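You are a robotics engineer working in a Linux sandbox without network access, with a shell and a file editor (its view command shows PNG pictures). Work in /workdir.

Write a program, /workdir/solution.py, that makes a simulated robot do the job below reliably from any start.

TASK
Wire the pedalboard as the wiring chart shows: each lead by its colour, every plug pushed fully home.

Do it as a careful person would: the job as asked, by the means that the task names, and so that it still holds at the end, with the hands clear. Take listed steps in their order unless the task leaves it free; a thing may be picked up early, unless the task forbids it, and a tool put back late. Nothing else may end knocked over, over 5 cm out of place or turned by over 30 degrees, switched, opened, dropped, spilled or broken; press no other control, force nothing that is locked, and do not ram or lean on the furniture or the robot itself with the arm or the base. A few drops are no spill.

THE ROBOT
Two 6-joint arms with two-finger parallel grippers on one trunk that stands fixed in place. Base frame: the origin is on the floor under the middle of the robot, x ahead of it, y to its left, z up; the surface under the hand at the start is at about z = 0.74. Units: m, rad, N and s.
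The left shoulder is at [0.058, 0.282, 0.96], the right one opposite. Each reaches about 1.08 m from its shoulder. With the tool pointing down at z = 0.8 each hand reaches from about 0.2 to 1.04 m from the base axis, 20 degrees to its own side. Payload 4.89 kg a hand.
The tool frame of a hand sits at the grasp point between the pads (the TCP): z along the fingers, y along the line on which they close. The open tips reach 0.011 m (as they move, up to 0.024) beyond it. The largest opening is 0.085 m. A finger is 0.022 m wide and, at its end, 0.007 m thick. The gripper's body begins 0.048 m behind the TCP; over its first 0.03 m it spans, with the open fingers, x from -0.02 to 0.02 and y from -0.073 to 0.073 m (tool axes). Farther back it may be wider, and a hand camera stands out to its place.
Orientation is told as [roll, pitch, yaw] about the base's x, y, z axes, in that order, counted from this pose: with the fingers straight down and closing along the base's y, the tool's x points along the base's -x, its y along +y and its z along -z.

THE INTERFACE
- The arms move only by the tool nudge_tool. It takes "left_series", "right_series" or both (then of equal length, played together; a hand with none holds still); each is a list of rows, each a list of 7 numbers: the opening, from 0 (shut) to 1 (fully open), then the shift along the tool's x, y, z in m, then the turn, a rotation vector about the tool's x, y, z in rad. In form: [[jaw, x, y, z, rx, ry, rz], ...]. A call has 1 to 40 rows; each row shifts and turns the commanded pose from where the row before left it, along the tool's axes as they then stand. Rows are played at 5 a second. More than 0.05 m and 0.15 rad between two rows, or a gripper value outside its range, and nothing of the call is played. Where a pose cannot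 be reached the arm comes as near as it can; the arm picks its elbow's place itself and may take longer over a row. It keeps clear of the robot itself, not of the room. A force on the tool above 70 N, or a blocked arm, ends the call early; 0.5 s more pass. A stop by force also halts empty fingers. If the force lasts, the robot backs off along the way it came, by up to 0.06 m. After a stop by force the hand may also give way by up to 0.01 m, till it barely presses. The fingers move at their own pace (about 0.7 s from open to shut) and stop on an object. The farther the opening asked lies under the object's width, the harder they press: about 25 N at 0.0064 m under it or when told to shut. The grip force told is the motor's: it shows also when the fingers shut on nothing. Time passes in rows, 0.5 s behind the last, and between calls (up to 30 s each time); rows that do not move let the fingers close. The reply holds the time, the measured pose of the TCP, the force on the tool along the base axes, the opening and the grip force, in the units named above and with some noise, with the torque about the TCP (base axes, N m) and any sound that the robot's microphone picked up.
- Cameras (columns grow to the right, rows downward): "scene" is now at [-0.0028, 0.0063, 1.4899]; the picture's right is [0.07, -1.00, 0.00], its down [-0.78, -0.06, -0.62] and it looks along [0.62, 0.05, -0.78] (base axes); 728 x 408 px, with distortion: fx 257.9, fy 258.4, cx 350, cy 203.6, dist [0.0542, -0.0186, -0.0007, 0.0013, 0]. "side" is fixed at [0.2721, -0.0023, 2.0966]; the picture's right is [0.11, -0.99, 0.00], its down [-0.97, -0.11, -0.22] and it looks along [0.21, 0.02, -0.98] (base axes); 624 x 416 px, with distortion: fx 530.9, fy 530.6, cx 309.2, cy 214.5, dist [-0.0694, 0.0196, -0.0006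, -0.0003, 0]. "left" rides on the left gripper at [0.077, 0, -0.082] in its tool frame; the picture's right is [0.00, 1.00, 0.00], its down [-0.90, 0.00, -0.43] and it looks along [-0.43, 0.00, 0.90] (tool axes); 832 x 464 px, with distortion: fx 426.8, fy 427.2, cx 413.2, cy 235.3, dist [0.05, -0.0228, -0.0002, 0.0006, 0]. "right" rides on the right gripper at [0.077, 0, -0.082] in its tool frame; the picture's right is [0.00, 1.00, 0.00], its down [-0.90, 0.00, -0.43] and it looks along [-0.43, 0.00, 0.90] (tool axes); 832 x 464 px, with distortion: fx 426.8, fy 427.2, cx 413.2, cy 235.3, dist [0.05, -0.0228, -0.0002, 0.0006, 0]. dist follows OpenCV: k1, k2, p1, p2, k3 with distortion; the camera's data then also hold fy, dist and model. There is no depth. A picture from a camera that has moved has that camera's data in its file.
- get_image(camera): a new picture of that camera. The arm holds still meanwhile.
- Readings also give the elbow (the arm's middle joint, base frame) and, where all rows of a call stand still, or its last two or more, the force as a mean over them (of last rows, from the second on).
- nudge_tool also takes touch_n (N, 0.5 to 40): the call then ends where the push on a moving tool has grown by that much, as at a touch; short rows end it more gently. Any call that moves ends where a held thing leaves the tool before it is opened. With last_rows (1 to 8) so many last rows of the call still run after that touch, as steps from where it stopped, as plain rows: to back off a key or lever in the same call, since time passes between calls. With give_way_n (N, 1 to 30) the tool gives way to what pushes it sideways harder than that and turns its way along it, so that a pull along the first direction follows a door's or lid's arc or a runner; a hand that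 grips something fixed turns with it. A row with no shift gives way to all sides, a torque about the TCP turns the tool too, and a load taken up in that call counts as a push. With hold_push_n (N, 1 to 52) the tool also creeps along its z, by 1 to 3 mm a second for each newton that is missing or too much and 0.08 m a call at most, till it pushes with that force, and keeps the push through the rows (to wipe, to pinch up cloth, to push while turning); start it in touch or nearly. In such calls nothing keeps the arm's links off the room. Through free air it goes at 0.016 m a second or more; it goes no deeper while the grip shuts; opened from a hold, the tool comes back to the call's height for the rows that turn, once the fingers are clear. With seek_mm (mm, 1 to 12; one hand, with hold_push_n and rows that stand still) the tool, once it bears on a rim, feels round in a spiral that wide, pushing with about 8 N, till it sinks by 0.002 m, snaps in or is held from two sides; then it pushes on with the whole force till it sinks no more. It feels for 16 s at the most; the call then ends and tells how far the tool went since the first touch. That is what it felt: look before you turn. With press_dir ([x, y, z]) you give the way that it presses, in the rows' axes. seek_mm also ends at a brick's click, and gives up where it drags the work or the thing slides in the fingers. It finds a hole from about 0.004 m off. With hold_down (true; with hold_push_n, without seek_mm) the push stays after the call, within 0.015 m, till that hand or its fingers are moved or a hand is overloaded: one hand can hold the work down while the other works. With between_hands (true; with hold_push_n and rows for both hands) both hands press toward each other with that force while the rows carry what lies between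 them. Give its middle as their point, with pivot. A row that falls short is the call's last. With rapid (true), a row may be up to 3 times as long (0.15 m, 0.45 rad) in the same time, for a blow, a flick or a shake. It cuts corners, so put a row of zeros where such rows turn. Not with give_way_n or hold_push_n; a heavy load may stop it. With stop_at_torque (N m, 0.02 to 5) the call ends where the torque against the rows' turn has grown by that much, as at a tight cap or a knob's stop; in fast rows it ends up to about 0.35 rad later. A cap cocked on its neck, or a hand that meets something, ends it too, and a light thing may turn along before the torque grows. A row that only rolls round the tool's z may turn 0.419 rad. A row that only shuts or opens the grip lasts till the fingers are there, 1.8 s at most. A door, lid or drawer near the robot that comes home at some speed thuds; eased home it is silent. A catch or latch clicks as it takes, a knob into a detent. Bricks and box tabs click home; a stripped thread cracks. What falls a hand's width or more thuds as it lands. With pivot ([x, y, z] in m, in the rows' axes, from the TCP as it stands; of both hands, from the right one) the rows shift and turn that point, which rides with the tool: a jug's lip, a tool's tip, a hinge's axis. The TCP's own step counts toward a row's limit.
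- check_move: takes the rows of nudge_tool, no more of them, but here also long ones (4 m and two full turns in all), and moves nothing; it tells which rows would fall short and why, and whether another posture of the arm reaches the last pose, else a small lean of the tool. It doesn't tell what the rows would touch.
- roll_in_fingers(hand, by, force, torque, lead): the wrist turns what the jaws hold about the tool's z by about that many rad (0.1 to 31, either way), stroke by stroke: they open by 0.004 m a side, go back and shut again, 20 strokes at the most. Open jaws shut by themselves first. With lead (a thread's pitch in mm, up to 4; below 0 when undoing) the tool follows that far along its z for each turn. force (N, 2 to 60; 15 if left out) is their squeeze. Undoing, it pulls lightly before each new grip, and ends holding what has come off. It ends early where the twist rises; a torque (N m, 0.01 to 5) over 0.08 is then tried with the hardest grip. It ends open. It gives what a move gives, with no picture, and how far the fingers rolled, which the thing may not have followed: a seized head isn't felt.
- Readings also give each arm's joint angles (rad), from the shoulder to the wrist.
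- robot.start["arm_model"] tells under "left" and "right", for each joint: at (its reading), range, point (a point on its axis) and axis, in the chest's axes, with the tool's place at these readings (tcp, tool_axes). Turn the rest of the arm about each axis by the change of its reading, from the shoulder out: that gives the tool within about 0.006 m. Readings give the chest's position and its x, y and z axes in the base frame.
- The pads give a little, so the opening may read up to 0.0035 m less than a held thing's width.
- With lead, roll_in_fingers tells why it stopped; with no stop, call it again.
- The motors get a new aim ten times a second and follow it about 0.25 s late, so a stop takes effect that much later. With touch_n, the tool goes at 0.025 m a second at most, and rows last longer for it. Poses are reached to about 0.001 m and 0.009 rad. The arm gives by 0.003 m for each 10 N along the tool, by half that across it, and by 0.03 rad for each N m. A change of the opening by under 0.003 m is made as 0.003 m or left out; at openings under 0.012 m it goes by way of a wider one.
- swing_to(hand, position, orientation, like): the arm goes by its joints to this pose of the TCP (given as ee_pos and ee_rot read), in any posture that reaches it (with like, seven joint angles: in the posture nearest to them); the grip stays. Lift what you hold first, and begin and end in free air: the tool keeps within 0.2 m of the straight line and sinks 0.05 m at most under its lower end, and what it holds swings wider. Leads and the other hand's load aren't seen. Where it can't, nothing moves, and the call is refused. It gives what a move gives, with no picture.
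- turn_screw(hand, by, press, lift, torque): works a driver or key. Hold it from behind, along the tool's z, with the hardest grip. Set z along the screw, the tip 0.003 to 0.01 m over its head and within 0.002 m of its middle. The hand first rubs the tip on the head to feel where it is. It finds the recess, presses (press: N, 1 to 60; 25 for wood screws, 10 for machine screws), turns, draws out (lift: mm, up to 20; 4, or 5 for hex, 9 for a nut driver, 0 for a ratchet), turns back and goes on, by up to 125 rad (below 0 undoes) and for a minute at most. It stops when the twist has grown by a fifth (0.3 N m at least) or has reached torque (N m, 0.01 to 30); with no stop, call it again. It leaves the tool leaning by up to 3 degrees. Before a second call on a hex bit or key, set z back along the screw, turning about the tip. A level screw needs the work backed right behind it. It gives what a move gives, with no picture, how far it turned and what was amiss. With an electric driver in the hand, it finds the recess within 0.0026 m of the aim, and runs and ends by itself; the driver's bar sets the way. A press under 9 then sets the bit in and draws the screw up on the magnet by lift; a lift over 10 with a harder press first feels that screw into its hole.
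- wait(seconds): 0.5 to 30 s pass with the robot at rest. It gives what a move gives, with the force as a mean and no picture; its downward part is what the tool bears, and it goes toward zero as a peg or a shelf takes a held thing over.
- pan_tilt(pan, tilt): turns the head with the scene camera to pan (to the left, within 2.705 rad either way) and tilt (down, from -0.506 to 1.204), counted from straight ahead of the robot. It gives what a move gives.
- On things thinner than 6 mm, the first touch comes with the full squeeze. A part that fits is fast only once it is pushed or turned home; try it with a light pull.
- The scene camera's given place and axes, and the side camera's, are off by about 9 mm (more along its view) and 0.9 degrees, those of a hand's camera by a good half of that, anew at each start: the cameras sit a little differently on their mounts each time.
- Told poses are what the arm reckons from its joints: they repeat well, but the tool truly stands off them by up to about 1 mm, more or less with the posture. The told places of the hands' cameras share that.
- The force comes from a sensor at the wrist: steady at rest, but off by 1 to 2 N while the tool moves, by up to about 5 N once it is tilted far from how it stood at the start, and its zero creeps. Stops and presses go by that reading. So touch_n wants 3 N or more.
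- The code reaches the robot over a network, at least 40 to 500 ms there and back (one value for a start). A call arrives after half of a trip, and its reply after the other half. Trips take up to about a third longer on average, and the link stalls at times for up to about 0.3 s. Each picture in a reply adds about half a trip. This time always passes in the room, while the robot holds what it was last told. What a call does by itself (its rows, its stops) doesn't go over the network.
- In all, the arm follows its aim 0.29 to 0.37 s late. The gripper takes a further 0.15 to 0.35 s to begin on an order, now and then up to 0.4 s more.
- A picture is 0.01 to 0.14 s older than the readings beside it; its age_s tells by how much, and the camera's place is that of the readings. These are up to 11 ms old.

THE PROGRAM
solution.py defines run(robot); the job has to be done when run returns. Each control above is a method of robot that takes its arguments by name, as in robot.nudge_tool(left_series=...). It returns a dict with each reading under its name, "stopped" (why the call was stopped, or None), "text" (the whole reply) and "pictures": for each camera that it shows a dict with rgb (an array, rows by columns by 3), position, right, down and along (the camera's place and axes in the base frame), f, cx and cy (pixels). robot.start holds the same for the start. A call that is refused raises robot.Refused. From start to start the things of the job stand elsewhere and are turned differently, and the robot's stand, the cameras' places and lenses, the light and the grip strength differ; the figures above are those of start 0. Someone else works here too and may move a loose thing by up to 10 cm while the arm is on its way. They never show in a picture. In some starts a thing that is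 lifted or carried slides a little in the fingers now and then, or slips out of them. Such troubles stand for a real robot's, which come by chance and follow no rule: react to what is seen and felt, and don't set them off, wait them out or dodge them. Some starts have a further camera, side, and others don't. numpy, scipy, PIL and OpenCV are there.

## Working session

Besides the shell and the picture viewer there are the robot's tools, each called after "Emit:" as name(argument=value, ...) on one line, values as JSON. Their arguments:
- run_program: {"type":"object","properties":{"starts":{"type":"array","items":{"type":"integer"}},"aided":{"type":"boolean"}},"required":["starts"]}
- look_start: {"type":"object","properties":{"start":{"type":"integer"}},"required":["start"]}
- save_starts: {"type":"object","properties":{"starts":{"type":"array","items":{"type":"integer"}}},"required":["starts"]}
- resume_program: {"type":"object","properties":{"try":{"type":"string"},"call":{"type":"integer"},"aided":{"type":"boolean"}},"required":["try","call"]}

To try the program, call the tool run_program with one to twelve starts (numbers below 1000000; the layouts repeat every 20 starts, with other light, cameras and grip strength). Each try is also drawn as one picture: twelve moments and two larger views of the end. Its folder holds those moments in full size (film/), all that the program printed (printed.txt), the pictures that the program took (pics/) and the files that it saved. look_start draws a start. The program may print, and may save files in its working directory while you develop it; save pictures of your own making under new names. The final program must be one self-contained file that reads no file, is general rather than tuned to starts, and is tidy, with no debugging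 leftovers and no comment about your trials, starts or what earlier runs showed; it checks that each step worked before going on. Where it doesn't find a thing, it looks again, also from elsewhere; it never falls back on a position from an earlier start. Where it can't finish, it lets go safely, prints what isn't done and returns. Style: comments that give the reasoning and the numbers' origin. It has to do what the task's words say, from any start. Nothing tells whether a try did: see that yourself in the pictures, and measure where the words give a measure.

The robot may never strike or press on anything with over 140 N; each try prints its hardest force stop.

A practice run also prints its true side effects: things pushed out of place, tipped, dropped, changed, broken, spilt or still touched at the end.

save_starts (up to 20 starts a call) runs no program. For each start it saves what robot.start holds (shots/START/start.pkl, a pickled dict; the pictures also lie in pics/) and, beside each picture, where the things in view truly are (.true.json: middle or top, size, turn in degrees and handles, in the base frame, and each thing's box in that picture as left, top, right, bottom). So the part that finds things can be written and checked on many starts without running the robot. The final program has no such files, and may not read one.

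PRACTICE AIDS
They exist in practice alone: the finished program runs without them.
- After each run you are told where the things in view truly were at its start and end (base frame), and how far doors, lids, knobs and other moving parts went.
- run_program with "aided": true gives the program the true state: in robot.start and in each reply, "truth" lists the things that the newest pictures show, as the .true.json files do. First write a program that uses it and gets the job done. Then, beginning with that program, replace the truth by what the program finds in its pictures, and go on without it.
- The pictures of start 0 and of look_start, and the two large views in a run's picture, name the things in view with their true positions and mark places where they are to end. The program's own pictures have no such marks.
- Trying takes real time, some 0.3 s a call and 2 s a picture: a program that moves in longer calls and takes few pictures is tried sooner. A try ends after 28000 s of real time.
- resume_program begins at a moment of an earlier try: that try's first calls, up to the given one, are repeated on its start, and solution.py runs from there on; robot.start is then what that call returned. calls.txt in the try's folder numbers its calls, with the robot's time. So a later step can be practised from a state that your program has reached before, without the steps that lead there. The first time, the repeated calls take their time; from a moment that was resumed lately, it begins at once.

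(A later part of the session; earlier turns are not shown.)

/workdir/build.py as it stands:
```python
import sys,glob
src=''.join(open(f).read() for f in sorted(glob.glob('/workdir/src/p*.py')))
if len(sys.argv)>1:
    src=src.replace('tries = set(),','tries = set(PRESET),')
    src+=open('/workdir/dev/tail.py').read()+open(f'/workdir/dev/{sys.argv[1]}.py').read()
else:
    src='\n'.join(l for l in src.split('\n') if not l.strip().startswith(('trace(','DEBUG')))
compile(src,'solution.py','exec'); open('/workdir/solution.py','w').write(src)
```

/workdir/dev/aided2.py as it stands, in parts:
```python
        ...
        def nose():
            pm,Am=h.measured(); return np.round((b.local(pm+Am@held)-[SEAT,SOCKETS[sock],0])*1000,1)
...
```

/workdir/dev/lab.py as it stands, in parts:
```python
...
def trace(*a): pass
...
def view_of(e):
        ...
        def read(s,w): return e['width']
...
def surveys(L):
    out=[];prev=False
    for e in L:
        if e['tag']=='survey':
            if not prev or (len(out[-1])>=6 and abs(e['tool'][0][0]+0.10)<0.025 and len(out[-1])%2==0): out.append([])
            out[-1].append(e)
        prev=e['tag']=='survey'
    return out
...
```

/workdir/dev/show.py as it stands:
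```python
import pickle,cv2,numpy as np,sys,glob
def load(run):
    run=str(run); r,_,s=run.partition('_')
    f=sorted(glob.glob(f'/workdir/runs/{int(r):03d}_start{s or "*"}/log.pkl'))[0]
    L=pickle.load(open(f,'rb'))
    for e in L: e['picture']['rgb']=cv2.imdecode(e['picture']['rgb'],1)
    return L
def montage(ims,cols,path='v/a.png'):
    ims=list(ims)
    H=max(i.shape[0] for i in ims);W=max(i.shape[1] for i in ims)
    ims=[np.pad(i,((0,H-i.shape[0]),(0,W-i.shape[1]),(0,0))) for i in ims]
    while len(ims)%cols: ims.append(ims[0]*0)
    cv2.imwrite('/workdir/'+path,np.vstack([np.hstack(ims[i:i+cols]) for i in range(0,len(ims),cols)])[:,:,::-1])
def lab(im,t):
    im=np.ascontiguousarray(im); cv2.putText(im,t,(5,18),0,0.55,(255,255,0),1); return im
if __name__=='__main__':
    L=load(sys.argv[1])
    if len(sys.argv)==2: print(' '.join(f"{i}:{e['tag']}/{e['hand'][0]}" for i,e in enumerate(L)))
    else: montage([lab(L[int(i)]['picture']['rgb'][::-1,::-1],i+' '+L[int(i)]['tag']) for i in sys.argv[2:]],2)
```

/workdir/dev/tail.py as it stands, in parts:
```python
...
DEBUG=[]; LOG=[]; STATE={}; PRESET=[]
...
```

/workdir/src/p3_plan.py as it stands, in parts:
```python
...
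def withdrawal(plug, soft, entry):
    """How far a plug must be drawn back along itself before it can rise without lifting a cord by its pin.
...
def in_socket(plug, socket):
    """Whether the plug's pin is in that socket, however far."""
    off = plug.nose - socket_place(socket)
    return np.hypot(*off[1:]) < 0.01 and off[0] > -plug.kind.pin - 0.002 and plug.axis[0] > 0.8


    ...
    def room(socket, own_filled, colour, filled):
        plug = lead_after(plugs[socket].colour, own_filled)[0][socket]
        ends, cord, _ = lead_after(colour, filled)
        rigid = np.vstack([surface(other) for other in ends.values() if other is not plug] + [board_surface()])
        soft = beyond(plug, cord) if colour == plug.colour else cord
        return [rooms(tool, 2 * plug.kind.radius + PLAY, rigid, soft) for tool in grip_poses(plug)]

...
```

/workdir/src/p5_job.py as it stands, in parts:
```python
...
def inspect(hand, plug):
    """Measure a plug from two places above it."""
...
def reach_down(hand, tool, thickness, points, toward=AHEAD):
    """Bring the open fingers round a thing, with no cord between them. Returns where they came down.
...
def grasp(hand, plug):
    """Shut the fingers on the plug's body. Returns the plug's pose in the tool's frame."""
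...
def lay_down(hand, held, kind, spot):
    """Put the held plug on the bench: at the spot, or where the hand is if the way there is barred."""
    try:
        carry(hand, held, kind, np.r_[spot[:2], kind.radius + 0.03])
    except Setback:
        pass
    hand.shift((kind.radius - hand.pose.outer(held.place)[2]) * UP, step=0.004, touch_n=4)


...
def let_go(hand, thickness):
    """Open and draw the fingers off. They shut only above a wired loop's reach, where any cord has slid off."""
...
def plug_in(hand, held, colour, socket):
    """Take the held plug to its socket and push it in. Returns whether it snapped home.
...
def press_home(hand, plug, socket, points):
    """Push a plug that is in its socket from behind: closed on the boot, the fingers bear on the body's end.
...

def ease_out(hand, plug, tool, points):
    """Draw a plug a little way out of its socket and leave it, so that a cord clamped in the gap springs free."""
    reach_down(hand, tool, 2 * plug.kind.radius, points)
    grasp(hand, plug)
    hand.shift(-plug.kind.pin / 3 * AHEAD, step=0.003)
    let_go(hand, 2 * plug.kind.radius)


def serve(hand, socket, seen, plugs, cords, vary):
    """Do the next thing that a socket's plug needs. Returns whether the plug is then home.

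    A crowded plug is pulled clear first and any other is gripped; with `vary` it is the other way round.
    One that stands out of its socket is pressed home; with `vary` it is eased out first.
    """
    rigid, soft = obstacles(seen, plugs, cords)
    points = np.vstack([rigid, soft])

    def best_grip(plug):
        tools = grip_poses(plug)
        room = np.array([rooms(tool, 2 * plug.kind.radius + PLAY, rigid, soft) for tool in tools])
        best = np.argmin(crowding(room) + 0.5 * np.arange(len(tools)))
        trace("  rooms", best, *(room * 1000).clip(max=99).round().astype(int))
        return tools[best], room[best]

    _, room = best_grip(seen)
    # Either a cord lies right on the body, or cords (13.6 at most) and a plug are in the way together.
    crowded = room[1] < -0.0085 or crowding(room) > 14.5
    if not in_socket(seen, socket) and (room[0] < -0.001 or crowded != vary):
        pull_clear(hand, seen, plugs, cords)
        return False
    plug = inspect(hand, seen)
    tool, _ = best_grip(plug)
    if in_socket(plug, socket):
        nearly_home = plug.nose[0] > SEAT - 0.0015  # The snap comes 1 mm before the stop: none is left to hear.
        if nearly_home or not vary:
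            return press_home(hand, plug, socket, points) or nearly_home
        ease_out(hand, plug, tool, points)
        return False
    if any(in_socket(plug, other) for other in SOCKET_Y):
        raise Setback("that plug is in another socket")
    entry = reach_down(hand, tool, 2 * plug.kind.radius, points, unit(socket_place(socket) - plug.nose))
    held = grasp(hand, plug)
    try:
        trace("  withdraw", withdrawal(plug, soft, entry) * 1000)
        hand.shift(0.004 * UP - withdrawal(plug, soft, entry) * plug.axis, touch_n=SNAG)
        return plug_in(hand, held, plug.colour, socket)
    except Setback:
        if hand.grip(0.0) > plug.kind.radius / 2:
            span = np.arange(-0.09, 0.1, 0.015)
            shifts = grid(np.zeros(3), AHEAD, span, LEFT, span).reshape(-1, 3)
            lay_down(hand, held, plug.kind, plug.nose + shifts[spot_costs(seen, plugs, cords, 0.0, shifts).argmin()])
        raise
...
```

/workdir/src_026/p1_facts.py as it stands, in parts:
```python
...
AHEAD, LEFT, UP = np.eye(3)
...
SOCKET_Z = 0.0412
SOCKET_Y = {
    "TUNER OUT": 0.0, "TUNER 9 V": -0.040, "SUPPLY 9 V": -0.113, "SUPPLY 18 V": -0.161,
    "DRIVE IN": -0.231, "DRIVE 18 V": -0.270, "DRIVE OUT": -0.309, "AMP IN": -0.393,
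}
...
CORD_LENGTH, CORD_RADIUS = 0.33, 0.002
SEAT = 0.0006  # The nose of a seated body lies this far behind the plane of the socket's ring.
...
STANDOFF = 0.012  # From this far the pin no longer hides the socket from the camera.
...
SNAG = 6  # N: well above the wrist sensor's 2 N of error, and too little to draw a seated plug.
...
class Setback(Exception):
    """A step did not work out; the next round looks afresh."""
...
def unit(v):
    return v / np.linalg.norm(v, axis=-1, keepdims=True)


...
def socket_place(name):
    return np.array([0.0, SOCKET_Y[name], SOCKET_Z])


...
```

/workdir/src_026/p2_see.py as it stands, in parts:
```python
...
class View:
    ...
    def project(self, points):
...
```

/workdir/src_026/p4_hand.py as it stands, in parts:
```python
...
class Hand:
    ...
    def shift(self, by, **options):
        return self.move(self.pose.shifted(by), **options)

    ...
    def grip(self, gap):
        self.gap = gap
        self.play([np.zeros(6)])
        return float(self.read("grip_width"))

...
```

```bash
cd /workdir; cat dev/lab.py; cat dev/stats.py; ls dev
```

```text
import sys,glob; sys.path.insert(0,'/workdir/dev')
from show import load,montage,lab
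for f in sorted(glob.glob('/workdir/src/p[1-4]*.py')): exec(compile(open(f).read(),f,'exec'))
np.set_printoptions(precision=1,suppress=True,linewidth=200)
def trace(*a): pass
DEBUG=[]
def view_of(e):
    v=View(e['picture'],Pose(*e['board']),e['mount'])
    class H(Hand):
        pose=Pose(*e['tool'])
        def __init__(s): s.name=e['hand']; s.board=Pose(*e['board']); s.mount=e['mount']; s.robot=s
        def get_image(s,camera): return {'pictures':{camera:e['picture']}}
        def wait(s,seconds): return {}
        def read(s,w): return e['width']
    return H().look()
def true_board(L):
    b=np.mean([e['board'][0] for e in L[12:]],axis=0)
    return Pose(np.array([round(b[0]-0.002,2)+0.002+0.0003,round(b[1],2),0.74]),np.eye(3))
def true_plugs(truth,B):
    out=[]
    for t in truth or []:
        if not t['name'].endswith(' plug'): continue
        c=t['name'].split()[0]; k=LEADS[c].kind
        p=Plug(c,B.inner(t['centre']),np.radians(t['yaw']+90),np.radians(t['tilt']-90))
        out.append(Plug(c,p.behind(-(k.body+0.010-k.pin)/2),p.yaw,p.tilt))
    return out
def overlay(view,plugs,box=70,scale=4,at=None):
    c=view.project(plugs[0].middle if at is None else at); x0,y0=int(c[0]-box*0.6),int(c[1]-box)
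    im=np.pad(view.rgb,((200,200),(200,200),(0,0)))[y0+200:y0+200+2*box,x0+200:x0+200+int(1.2*box)]
    im=cv2.resize(im,None,fx=scale,fy=scale,interpolation=cv2.INTER_CUBIC)
    for p,col in zip(plugs,((0,255,0),(255,0,255))):
        for u in view.project(p.pose.outer(plug_edges(p,view)[0])):
            cv2.circle(im,(int((u[0]-x0+0.5)*scale),int((u[1]-y0+0.5)*scale)),1,col,-1)
    return im[::-1,::-1]
def diff(p,q):
    return np.r_[q.pose.inner(p.middle)*1000+[q.kind.body*500,0,0],np.degrees([(p.yaw-q.yaw+np.pi)%(2*np.pi)-np.pi,p.tilt-q.tilt])]
def topmap(plugs,cords):
    im=np.full((520,1120,3),90,np.uint8)
    px=lambda p:(int((MIDDLE+0.56-p[1])*1000),int((0.16-p[0])*1000))
    for c,col in dict(red=(255,40,40),yellow=(255,220,0),white=(255,255,255),blue=(60,120,255)).items():
        for p in cords[c][np.argsort(cords[c][:,2])]:
            cv2.circle(im,px(p),1,tuple(int(k*(0.55+min(p[2],0.045)*10)) for k in col),-1)
    for p in plugs: cv2.arrowedLine(im,px(p.tail),px(p.behind(-p.kind.pin)),(0,255,0),1)
    cv2.rectangle(im,px((0,PLANK_LEFT)),px((0.13,PLANK_RIGHT)),(0,0,0),1)
    return im
def surveys(L):
    out=[];prev=False
    for e in L:
        if e['tag']=='survey':
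            if not prev or (len(out[-1])>=6 and abs(e['tool'][0][0]+0.10)<0.025 and len(out[-1])%2==0): out.append([])
            out[-1].append(e)
        prev=e['tag']=='survey'
    return out
def shade(v): return np.where(v.hidden[...,None]>0,v.rgb//2+np.uint8([0,40,0]),v.rgb)[::-1,::-1]

def top(v,z=0.02):
    return v.sample(v.rgb,grid(z*UP,AHEAD,np.arange(0.03,-0.25,-0.001),LEFT,np.arange(0.07,-0.48,-0.001)))
def tops(L,idx=None,cols=3):
    S=surveys(L); ims=[]
    for i in (idx or range(len(S))):
        a,b=sorted(S[i][:2],key=lambda e:e['hand']); l,r=top(view_of(a)),top(view_of(b))
        ims.append(lab(np.hstack([l[:,:275],r[:,275:]]),str(i)))
    montage(ims,cols)

def saved(run):
    """Pictures and calibration of an unaided try, from its pics folder."""
    import json,pickle,os
    P=[]
    for f in sorted(glob.glob(f'/workdir/runs/{run}/pics/*.png'),key=lambda f:int(os.path.basename(f).split('_')[0])):
        n,c=os.path.basename(f)[:-4].split('_'); p=json.load(open(f[:-4]+'.json')); p['rgb']=cv2.imread(f)[:,:,::-1].copy()
        if int(n): P.append((int(n),c,p))
    board,_=find_board(View(P[0][2])); S={}
    for name,pics in (('left',P[1:6]),('right',P[6:11])):
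        mount=np.zeros(6); sights=[]
        for n,c,p in pics:
            found=socket_pixels(p,board,mount,rough=not sights); sights.append((p,found))
            board,mount,err=adjust(sights,board)
        S[name]=(tuple(board),mount)
    pickle.dump(S,open(f'/workdir/runs/{run}/state.pkl','wb'))
    return {n:View(p,Pose(*S[c][0]),S[c][1]) for n,c,p in P[1:]}
def checks(V,quiet=False):
    ns=sorted(V)[-4:]; out={}
    for pair in (ns[:2],ns[2:]):
        views=[V[n] for n in pair]
        for s in (list(SOCKET_Y)[:4] if views[0].camera.place[1]>MIDDLE else list(SOCKET_Y)[4:]):
            c=[c for c,l in LEADS.items() if s in l.sockets][0]
            p,m=fit_plug(seated(c,s),views,(0.002,0.002,0.002,0.03,0.03)); ray=p.nose-views[0].camera.place
            out[s]=(1000*(p.nose[0]+(SOCKET_Z-p.nose[2])*ray[0]/ray[2]),np.degrees(p.yaw),np.degrees(p.tilt),m)
    return out
import re,sys,glob,numpy as np
np.set_printoptions(precision=1,suppress=True,linewidth=200)
num=lambda l:[float(x) for x in re.findall(r'-?\d+\.?\d*(?:e-?\d+)?',l)]
ent=[];sh=[];si=[];pk=[];ck=[];ins=[]
for f in sorted(sum((glob.glob(f'/workdir/runs/{int(r):03d}_*/trace.txt') for r in sys.argv[1:]),[])):
    name=f.split('/')[-2]; T=open(f).read().split('\n'); notes=[]; cur=''; ready=None
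    if any(l.startswith('calib') and 'False' in l for l in T): continue
    for prev,l in zip(['']+T,T):
        if re.match(r'[A-Z 0-9]+ [lr]@',l): cur=l.split('@')[0]; t=l.split('@')[1].split()[0]; col=l.split('@')[1].split()[1][0]
        elif l.startswith('  ready'): ready=num(l)
        elif l.startswith('  entered'):
            n=num(l); ent.append([col in 'rb']+n[:3]+ready)
            if n[0]<3.2: notes.append(f'{cur}@{t} rim {n[0]} ready{ready[1:]}')
        elif l.startswith('  shoved'):
            n=num(l)
            if prev.startswith('  shoved'): sh.pop()
            sh.append(n[3:7])
            if 'False' in l: notes.append(f'{cur}@{t} NOSNAP {n[3:7]}')
        elif l.startswith(' sight'):
            n=num(l.split('@')[1])[1:]; si.append(n)
            if abs(n[1])>0.9 or abs(n[5])>2.2 or abs(n[4])>2: notes.append(f'{cur}@{t} moved {n[:6]}')
        elif l.startswith(' pick'): n=num(l.split('@')[1])[1:]; pk.append(n[:3]+[n[3]*1000-(14 if col in 'rb' else 12),n[4]])
        elif l.startswith(' check'): n=num(l.split('[')[1]); ck.append([n[0],n[2],n[3],n[4],n[5]*10])
        elif l.startswith(' inspect'): ins.append(num(l)[-1])
        elif l.startswith('round') and not l.startswith('round 8'): notes.append(l[:10])
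        elif ': ' in l or l.startswith((' pull',' press','  caught')): notes.append(l[:60])
    print(name,' | '.join(notes))
def st(n,a):
    a=np.array(a,float); print(n,len(a),'mean',a.mean(0),'sd',a.std(0),'min',a.min(0),'max',a.max(0))
E=np.array(ent,float); print('DC depths',np.sort(E[E[:,0]==0,1])[:14],'jack',np.sort(E[E[:,0]==1,1])[:14])
st('in',E[E[:,1]>3.2,2:]); st('shove',sh); st('sight',np.array(si)*([10]+[1]*8)); st('pick',pk); st('check',ck); print('inspect',sorted(ins)[:5])
__pycache__
aided2.py
core.py
ends.py
full.py
geo0.py
lab.py
lib0.py
plan.py
rig.py
show.py
stats.py
t1.py
t2.py
t3.py
t4.py
t5.py
t6.py
tail.py
x1.py
x2.py
x3.py
x4.py
x5.py
x6.py
```

```bash
cd /workdir; cat dev/show.py; cat > /tmp/a.py <<'E'
exec(open('/workdir/dev/lab.py').read())
L=load('031_start482167')
I=[e for e in L if e['tag']=='inspect']
ims=[]
for i in (0,1,6,7,12,13,18,19):
    v=view_of(I[i]); c=v.project(socket_place('DRIVE IN')-0.02*AHEAD).astype(int)
    im=np.pad(v.rgb,((200,200),(200,200),(0,0)))[c[1]+200-110:c[1]+200+110,c[0]+200-110:c[0]+200+110]
    ims.append(lab(cv2.resize(im[::-1,::-1],None,fx=1.6,fy=1.6,interpolation=cv2.INTER_CUBIC),str(i)))
montage(ims,4)
E
python3 /tmp/a.py
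```

```text
import pickle,cv2,numpy as np,sys,glob
def load(run):
    run=str(run); r,_,s=run.partition('_')
    f=sorted(glob.glob(f'/workdir/runs/{int(r):03d}_start{s or "*"}/log.pkl'))[0]
    L=pickle.load(open(f,'rb'))
    for e in L: e['picture']['rgb']=cv2.imdecode(e['picture']['rgb'],1)
    return L
def montage(ims,cols,path='v/a.png'):
    ims=list(ims)
    H=max(i.shape[0] for i in ims);W=max(i.shape[1] for i in ims)
    ims=[np.pad(i,((0,H-i.shape[0]),(0,W-i.shape[1]),(0,0))) for i in ims]
    while len(ims)%cols: ims.append(ims[0]*0)
    cv2.imwrite('/workdir/'+path,np.vstack([np.hstack(ims[i:i+cols]) for i in range(0,len(ims),cols)])[:,:,::-1])
def lab(im,t):
    im=np.ascontiguousarray(im); cv2.putText(im,t,(5,18),0,0.55,(255,255,0),1); return im
if __name__=='__main__':
    L=load(sys.argv[1])
    if len(sys.argv)==2: print(' '.join(f"{i}:{e['tag']}/{e['hand'][0]}" for i,e in enumerate(L)))
    else: montage([lab(L[int(i)]['picture']['rgb'][::-1,::-1],i+' '+L[int(i)]['tag']) for i in sys.argv[2:]],2)Traceback (most recent call last):
  File "/tmp/a.py", line 2, in <module>
    L=load('031_start482167')
  File "/workdir/dev/show.py", line 4, in load
    f=sorted(glob.glob(f'/workdir/runs/{int(r):03d}_start{s or "*"}/log.pkl'))[0]
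      ~~~~~~~~~~~~~~~~~~~~~~~~~~~~~~~~~~~~~~~~~~~~~~~~~~~~~~~~~~~~~~~~~~~~~~~~^^^
IndexError: list index out of range
```

```bash
cd /workdir; sed -i "s/load('031_start482167')/load('31')/" /tmp/a.py; python3 /tmp/a.py
```

```text
(no output)
```

View /workdir/v/a.png

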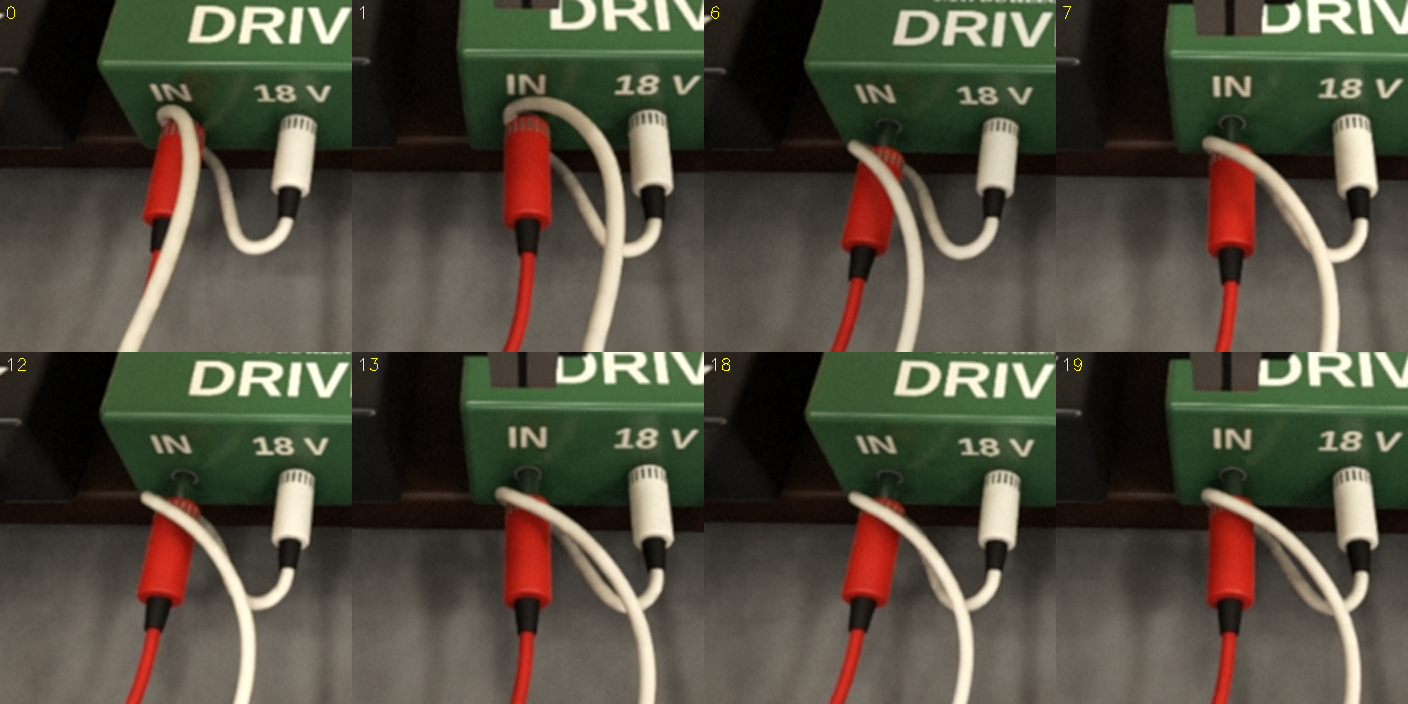

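```bash
cd /workdir; cp -r src src_031; python3 - <<'E'
p='/workdir/src/p5_job.py'; s=open(p).read()
a=s.index('def ease_out'); b=s.index('def serve')
s=s[:a]+s[b:]
s=s.replace("One that stands out of its socket is pressed home; with `vary` it is eased out first.","One that stands out of its socket is pressed home; with `vary` it is taken out, to begin anew.")
old=s[s.index("    plug = inspect(hand, seen)\n"):s.index("    except Setback:\n        if hand.grip(0.0) > plug.kind.radius / 2:")]
new='''    plug = inspect(hand, seen)
    nearly_home = plug.nose[0] > SEAT - 0.0015  # The snap comes 1 mm before the stop: none is left to hear.
    if in_socket(plug, socket) and (nearly_home or not vary):
        return press_home(hand, plug, socket, points) or nearly_home
    entry = reach_down(hand, best_grip(plug)[0], 2 * plug.kind.radius, points, unit(socket_place(socket) - plug.nose))
    held = grasp(hand, plug)
    try:
        if plugged:
            unplug(hand, plug.kind)
            raise Setback("the plug was taken out again")
        trace("  withdraw", withdrawal(plug, soft, entry) * 1000)
        hand.shift(0.004 * UP - withdrawal(plug, soft, entry) * plug.axis, touch_n=SNAG)
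        return plug_in(hand, held, plug.colour, socket)
'''
s=s.replace(old,new)
s=s.replace('''    if not in_socket(seen, socket) and (room[0] < -0.001 or crowded != vary):''','''    plugged = any(in_socket(seen, other) for other in SOCKET_Y)
    if not plugged and (room[0] < -0.001 or crowded != vary):''')
open(p,'w').write(s)
E
sed -n '/^def serve/,/^# ---/p' src/p5_job.py
```

```text
def serve(hand, socket, seen, plugs, cords, vary):
    """Do the next thing that a socket's plug needs. Returns whether the plug is then home.

    A crowded plug is pulled clear first and any other is gripped; with `vary` it is the other way round.
    One that stands out of its socket is pressed home; with `vary` it is taken out, to begin anew.
    """
    rigid, soft = obstacles(seen, plugs, cords)
    points = np.vstack([rigid, soft])

    def best_grip(plug):
        tools = grip_poses(plug)
        room = np.array([rooms(tool, 2 * plug.kind.radius + PLAY, rigid, soft) for tool in tools])
        best = np.argmin(crowding(room) + 0.5 * np.arange(len(tools)))
        trace("  rooms", best, *(room * 1000).clip(max=99).round().astype(int))
        return tools[best], room[best]

    _, room = best_grip(seen)
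    # Either a cord lies right on the body, or cords (13.6 at most) and a plug are in the way together.
    crowded = room[1] < -0.0085 or crowding(room) > 14.5
    plugged = any(in_socket(seen, other) for other in SOCKET_Y)
    if not plugged and (room[0] < -0.001 or crowded != vary):
        pull_clear(hand, seen, plugs, cords)
        return False
    plug = inspect(hand, seen)
    nearly_home = plug.nose[0] > SEAT - 0.0015  # The snap comes 1 mm before the stop: none is left to hear.
    if in_socket(plug, socket) and (nearly_home or not vary):
        return press_home(hand, plug, socket, points) or nearly_home
    entry = reach_down(hand, best_grip(plug)[0], 2 * plug.kind.radius, points, unit(socket_place(socket) - plug.nose))
    held = grasp(hand, plug)
    try:
        if plugged:
            unplug(hand, plug.kind)
            raise Setback("the plug was taken out again")
        trace("  withdraw", withdrawal(plug, soft, entry) * 1000)
        hand.shift(0.004 * UP - withdrawal(plug, soft, entry) * plug.axis, touch_n=SNAG)
        return plug_in(hand, held, plug.colour, socket)
    except Setback:
        if hand.grip(0.0) > plug.kind.radius / 2:
            span = np.arange(-0.09, 0.1, 0.015)
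            shifts = grid(np.zeros(3), AHEAD, span, LEFT, span).reshape(-1, 3)
            lay_down(hand, held, plug.kind, plug.nose + shifts[spot_costs(seen, plugs, cords, 0.0, shifts).argmin()])
        raise


# ---------------------------------------------------------------- the whole job
```

```bash
cd /workdir; python3 - <<'E'
p='/workdir/src/p5_job.py'; s=open(p).read()
old=s[s.index("    plug = inspect(hand, seen)\n"):s.index("    except Setback:\n        if hand.grip(0.0) > plug.kind.radius / 2:")]
new='''    plug = inspect(hand, seen)
    tool, _ = best_grip(plug)
    nearly_home = plug.nose[0] > SEAT - 0.0015  # The snap comes 1 mm before the stop: none is left to hear.
    if in_socket(plug, socket) and (nearly_home or not vary):
        return press_home(hand, plug, socket, points) or nearly_home
    if plugged:
        take_out(hand, plug, tool, points)
        return False
    entry = reach_down(hand, tool, 2 * plug.kind.radius, points, unit(socket_place(socket) - plug.nose))
    held = grasp(hand, plug)
    try:
        trace("  withdraw", withdrawal(plug, soft, entry) * 1000)
        hand.shift(0.004 * UP - withdrawal(plug, soft, entry) * plug.axis, touch_n=SNAG)
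        return plug_in(hand, held, plug.colour, socket)
'''
s=s.replace(old,new)
s=s.replace('def serve(','''def take_out(hand, plug, tool, points):
    """Draw a plug out of a socket and put it down. It goes back past any wired loop, which strips that off the pin."""
    reach_down(hand, tool, 2 * plug.kind.radius, points)
    grasp(hand, plug)
    hand.shift(-(plug.kind.pin + STANDOFF) * AHEAD, step=0.003)
    hand.shift(-CORD_LENGTH / 3 * AHEAD, touch_n=SNAG)
    hand.shift((plug.kind.radius - SOCKET_Z) * UP, step=0.004, touch_n=4)
    let_go(hand, 2 * plug.kind.radius)


def serve(''')
open(p,'w').write(s)
E
python3 build.py x5; awk 'length>120' src/*.py | grep -v trace
```

```text
(no output)
```

Emit:
resume_program(try="026_start482167", call=402)

```text
start 482167: the program ran to its end; ended at 1126 s after 323 calls; force stops 0; side effects: none; picture: runs/032_start482167/film.png
truly, at the start (base frame, m): yellow lead middle [0.717, 0.341, 0.743]; yellow plug middle [0.837, 0.366, 0.746], turned -108.0 degrees; yellow plug middle [0.8, 0.251, 0.746], turned -108.0 degrees; red lead middle [0.69, -0.063, 0.744]; red plug middle [0.779, 0.034, 0.747], turned -67.0 degrees; red plug middle [0.819, -0.077, 0.747], turned -71.0 degrees; white lead middle [0.712, 0.046, 0.743]; white plug middle [0.817, 0.112, 0.746], turned -86.0 degrees; white plug middle [0.819, -0.008, 0.746], turned -86.0 degrees; blue lead middle [0.657, -0.255, 0.743]; blue plug middle [0.781, -0.213, 0.747], turned -99.0 degrees; blue plug middle [0.763, -0.332, 0.747], turned -99.0 degrees
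truly, at the end (base frame, m): yellow lead middle [0.765, 0.145, 0.76]; yellow plug middle [0.87, 0.18, 0.781], turned -90.0 degrees; yellow plug middle [0.87, 0.107, 0.781], turned -90.0 degrees; red lead middle [0.775, 0.109, 0.766]; red plug middle [0.876, 0.22, 0.781], turned -90.0 degrees; red plug middle [0.876, -0.011, 0.781], turned -90.0 degrees; white lead middle [0.686, -0.025, 0.755]; white plug middle [0.579, -0.008, 0.63], turned 3.0 degrees; white plug middle [0.87, -0.05, 0.781], turned -90.0 degrees; blue lead middle [0.761, -0.131, 0.76]; blue plug middle [0.876, -0.089, 0.781], turned -90.0 degrees; blue plug middle [0.876, -0.173, 0.781], turned -90.0 degrees; wiring chart middle [1.105, -0.004, 0.885], turned -92.0 degrees
round 8 7 [(2.9, 'DRIVE IN')]
DRIVE IN r@676 r[  -3.7 -231.5   42.1] y-0.1 t-0.7
  entry [4. 8. 0.] 6.224
 press r@698 0.0072
  shoved [ -50.  -230.3   55.2] [-33.6  -2.9   6.5] False -3.01
round 8 7 [(5.8, 'DRIVE IN')]
DRIVE IN r@728 r[  -3.8 -231.2   42.1] y-0.1 t-0.5
  entry [4. 8. 0.] 5.99
 press r@753 0.0072
  shoved [ -49.9 -229.9   55.6] [-35.2  -5.9   6.6] False -2.871
round 8 7 [(8.7, 'DRIVE IN')]
DRIVE IN r@782 r[  -3.7 -231.1   42.1] y0.0 t-0.1
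  entry [ 4. -0.  0.] 4.989
 pick r@808 0.014 33.7
round 7 6 [(9.8, 'DRIVE IN')]
DRIVE IN r@860 r[-142.3 -245.7    8.9] y-41.2 t-0.1
  entry [-0. -0.  0.] 7.624
 pick r@884 0.0137 34.3
  withdraw 42.65
  shoved [ -34.3 -230.4   59.2] [-20.1  -3.2   2.4] True 0.8371
round 7 6 [(50.5, 'DRIVE 18 V')]
DRIVE 18 V r@971 w[  -2.  -269.9   43. ] y-1.2 t0.9
  entry [-0.  0.  0.] 23.85
 press r@986 0.0068
  shoved [ -42.2 -268.8   53.6] [-31.2  -2.5   1.9] False -2.096
round 7 6 [(54.8, 'DRIVE 18 V')]
DRIVE 18 V r@1031 w[  -1.1 -269.9   42.6] y-0.4 t6.2
  entry [-0. -0.  0.] 23.65
 press r@1055 0.0072
  shoved [ -41.3 -269.1   54.3] [-31.4  -2.7   3.2] False -2.027
round 7 7 []
7
```

```bash
cd /workdir; grep -n "" runs/032_start482167/calls.txt | sed -n '535,575p' | cut -c1-160; cat > /tmp/a.py <<'E'
exec(open('/workdir/dev/lab.py').read())
L=load('32')
S=surveys(L); print([ (len(s),s[0]['time']) for s in S])
ims=[]
for i in (2,3,4):
    for e in S[i][:2]: ims.append(lab(cv2.resize(view_of(e).rgb[::-1,::-1],None,fx=0.8,fy=0.8),f"{i} {e['hand']}"))
montage(ims,2)
E
python3 /tmp/a.py
```

```text
535:535 852.9 s wait
536:536 853.0 s get_image
537:537 855.6 s nudge_tool
538:538 856.7 s wait
539:539 856.8 s get_image
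540:540 858.8 s nudge_tool
541:541 859.9 s wait
542:542 860.0 s get_image
543:543 861.9 s nudge_tool
544:544 863.0 s wait
545:545 863.1 s get_image
546:546 868.5 s nudge_tool
547:547 870.8 s nudge_tool
548:548 871.9 s wait
549:549 872.0 s get_image
550:550 873.1 s nudge_tool
551:551 874.2 s wait
552:552 874.3 s get_image
553:553 875.5 s nudge_tool
554:554 879.2 s nudge_tool
555:555 880.7 s nudge_tool
556:556 883.2 s nudge_tool
557:557 884.4 s nudge_tool
558:558 886.8 s nudge_tool
559:559 895.8 s nudge_tool
560:560 896.9 s wait
561:561 897.0 s get_image
562:562 898.2 s nudge_tool
563:563 899.1 s nudge_tool
564:564 903.3 s nudge_tool
565:565 905.8 s nudge_tool
566:566 907.1 s nudge_tool
567:567 908.4 s nudge_tool
568:568 909.7 s nudge_tool
569:569 911.1 s nudge_tool
570:570 912.4 s nudge_tool
571:571 914.1 s nudge_tool
572:572 915.2 s wait
573:573 915.4 s get_image
574:574 918.9 s nudge_tool
575:575 920.1 s wait
[(6, 657.0), (6, 712.4), (6, 765.9), (10, 828.1), (10, 915.2), (10, 999.4), (10, 1067.3)]
```

View /workdir/v/a.png

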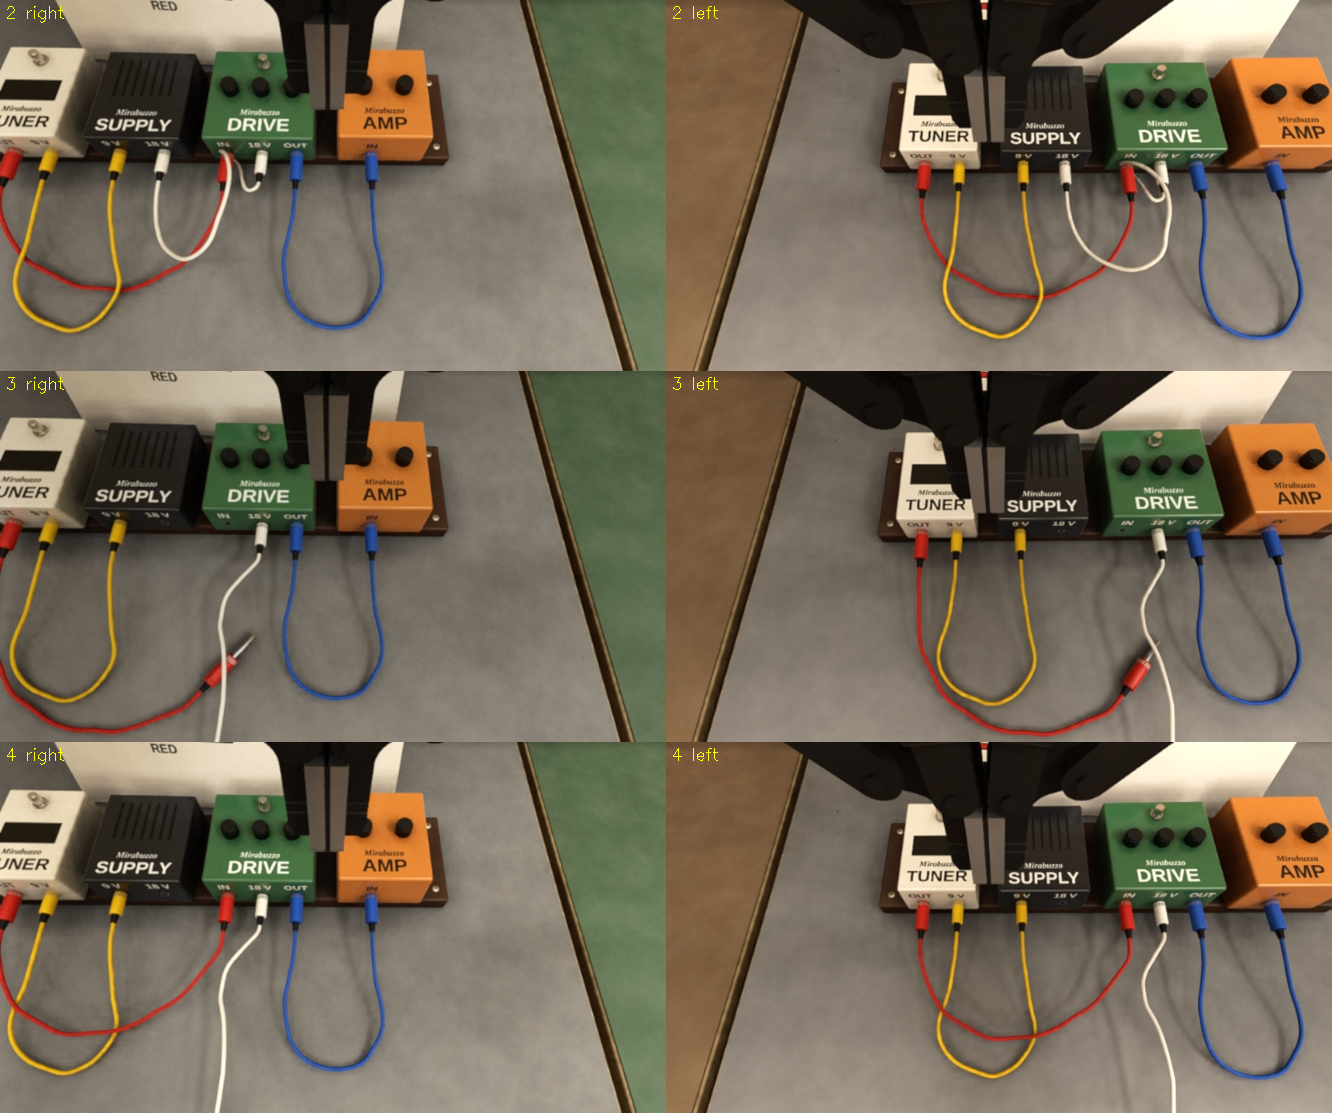

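```bash
cd /workdir; python3 - <<'E'
p='/workdir/src/p5_job.py'; s=open(p).read()
s=s.replace('''    """Draw a plug out of a socket and put it down. It goes back past any wired loop, which strips that off the pin."""''','''    """Draw a plug out of a socket and put it down right there: farther back the fingers could snag a wired loop."""''')
s=s.replace("    hand.shift(-CORD_LENGTH / 3 * AHEAD, touch_n=SNAG)\n","")
open(p,'w').write(s)
E
python3 build.py x5; awk 'length>120' src/*.py | grep -v trace
```

```text
(no output)
```

Emit:
resume_program(try="026_start482167", call=402)

```text
start 482167: the program ran to its end; ended at 935 s after 186 calls; force stops 0; side effects: none; picture: runs/033_start482167/film.png
truly, at the start (base frame, m): yellow lead middle [0.717, 0.341, 0.743]; yellow plug middle [0.837, 0.366, 0.746], turned -108.0 degrees; yellow plug middle [0.8, 0.251, 0.746], turned -108.0 degrees; red lead middle [0.69, -0.063, 0.744]; red plug middle [0.779, 0.034, 0.747], turned -67.0 degrees; red plug middle [0.819, -0.077, 0.747], turned -71.0 degrees; white lead middle [0.712, 0.046, 0.743]; white plug middle [0.817, 0.112, 0.746], turned -86.0 degrees; white plug middle [0.819, -0.008, 0.746], turned -86.0 degrees; blue lead middle [0.657, -0.255, 0.743]; blue plug middle [0.781, -0.213, 0.747], turned -99.0 degrees; blue plug middle [0.763, -0.332, 0.747], turned -99.0 degrees
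truly, at the end (base frame, m): yellow lead middle [0.765, 0.141, 0.76]; yellow plug middle [0.87, 0.18, 0.781], turned -90.0 degrees; yellow plug middle [0.87, 0.107, 0.781], turned -90.0 degrees; red lead middle [0.774, 0.105, 0.766]; red plug middle [0.876, 0.22, 0.781], turned -90.0 degrees; red plug middle [0.876, -0.011, 0.781], turned -90.0 degrees; white lead middle [0.805, -0.001, 0.784]; white plug middle [0.87, 0.059, 0.781], turned -90.0 degrees; white plug middle [0.869, -0.05, 0.782], turned -91.0 degrees; blue lead middle [0.761, -0.13, 0.76]; blue plug middle [0.876, -0.089, 0.781], turned -90.0 degrees; blue plug middle [0.876, -0.173, 0.781], turned -90.0 degrees; wiring chart middle [1.105, -0.004, 0.885], turned -92.0 degrees
round 8 7 [(2.8, 'DRIVE IN')]
DRIVE IN r@674 r[  -3.7 -231.3   42.4] y-0.0 t-0.6
  entry [4. 8. 0.] 5.93
 press r@697 0.0072
  shoved [ -49.8 -230.2   55. ] [-36.   -4.7   6.4] False -2.193
round 8 7 [(6.1, 'DRIVE IN')]
DRIVE IN r@728 r[  -3.6 -231.3   42. ] y-0.0 t-0.8
  entry [4. 8. 0.] 5.712
 press r@752 0.0068
  shoved [ -50.1 -229.9   55.4] [-34.4  -4.6   4.9] False -1.953
round 8 7 [(9.2, 'DRIVE IN')]
DRIVE IN r@782 r[  -3.7 -231.3   42. ] y-0.2 t-0.6
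  entry [4. 8. 0.] 6.535
 pick r@806 0.0137 33.3
round 8 7 [(9.2, 'DRIVE IN')]
DRIVE IN r@837 r[ -45.5 -220.9   25.5] y-28.1 t14.8
  entry [-0. -0.  0.] 9.221
 pick r@862 0.014 34.0
  withdraw 40.88
  shoved [ -25.8 -230.6   60.1] [-18.   -3.7   4.1] True 0.2918
round 8 8 []
8
```

```bash
cd /workdir; grep check runs/033_start482167/trace.txt; cat > /tmp/a.py <<'E'
exec(open('/workdir/dev/lab.py').read())
L=load('33')
ims=[lab(cv2.resize(view_of(e).rgb[::-1,::-1],None,fx=0.8,fy=0.8),f"{e['tag']} {e['hand']}") for e in [e for e in L if e['tag']=='inspect'][-2:]+L[-2:]]
montage(ims,2)
E
python3 /tmp/a.py
```

```text
 check TUNER OUT r[ 0.5 -0.1 41.2] y0.4 t-0.5 0.8902 0.4917
 check TUNER 9 V y[  0.5 -40.1  41.2] y0.2 t-0.7 0.8909 0.529
 check SUPPLY 9 V y[   0.7 -113.2   41.5] y-0.1 t0.6 0.8834 0.8288
 check SUPPLY 18 V w[   0.5 -161.1   41.6] y-0.2 t-0.2 0.8356 0.6756
 check DRIVE IN r[   0.5 -231.2   41.3] y0.6 t0.2 0.7546 0.5229
 check DRIVE 18 V w[   0.2 -270.1   41.5] y-0.9 t-2.7 0.8845 0.3417
 check DRIVE OUT b[   0.6 -309.4   41.2] y-0.2 t0.9 0.9259 0.6389
 check AMP IN b[   0.8 -393.5   41. ] y0.3 t1.3 0.9403 0.6719
```

View /workdir/v/a.png

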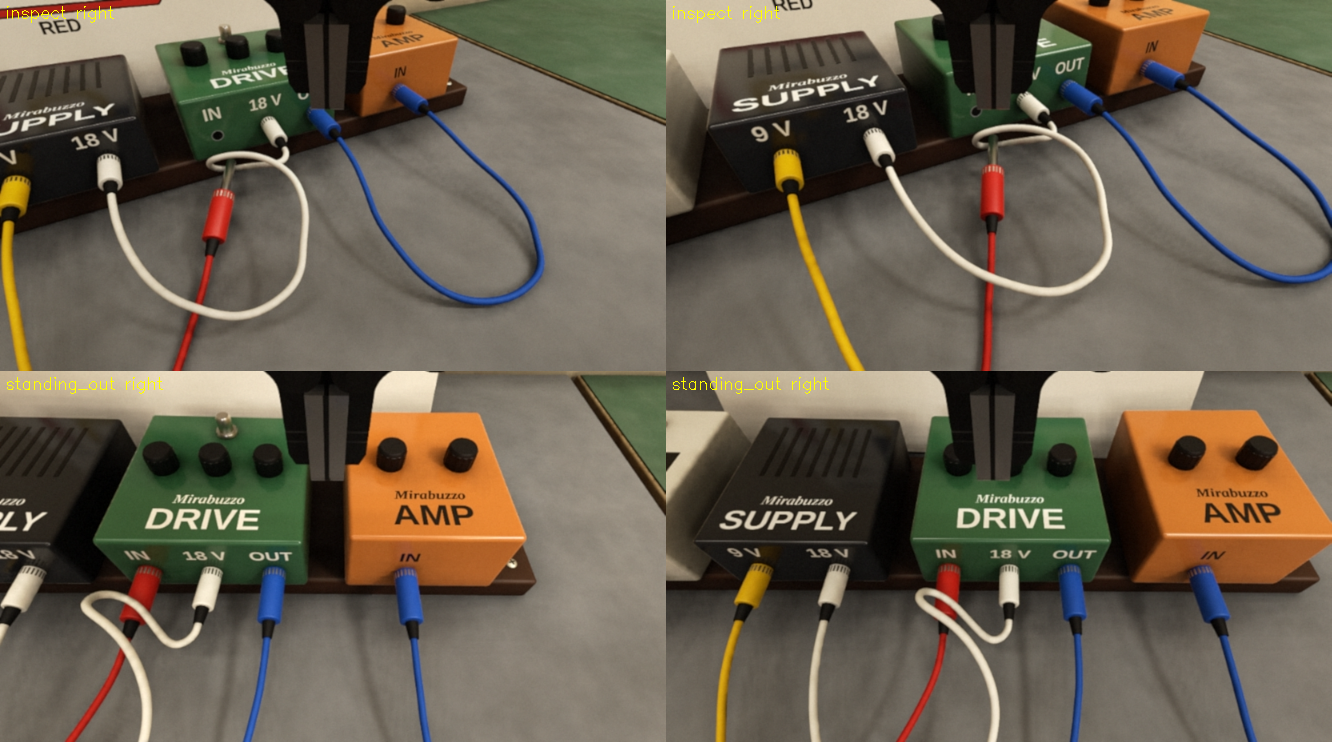

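```bash
cd /workdir; python3 build.py; awk 'length>120{print FNR": "length}' solution.py; grep -c "trace\|DEBUG\|PRESET" solution.py; cp solution.py final_034.py; cp -r src src_034
```

```text
0
```

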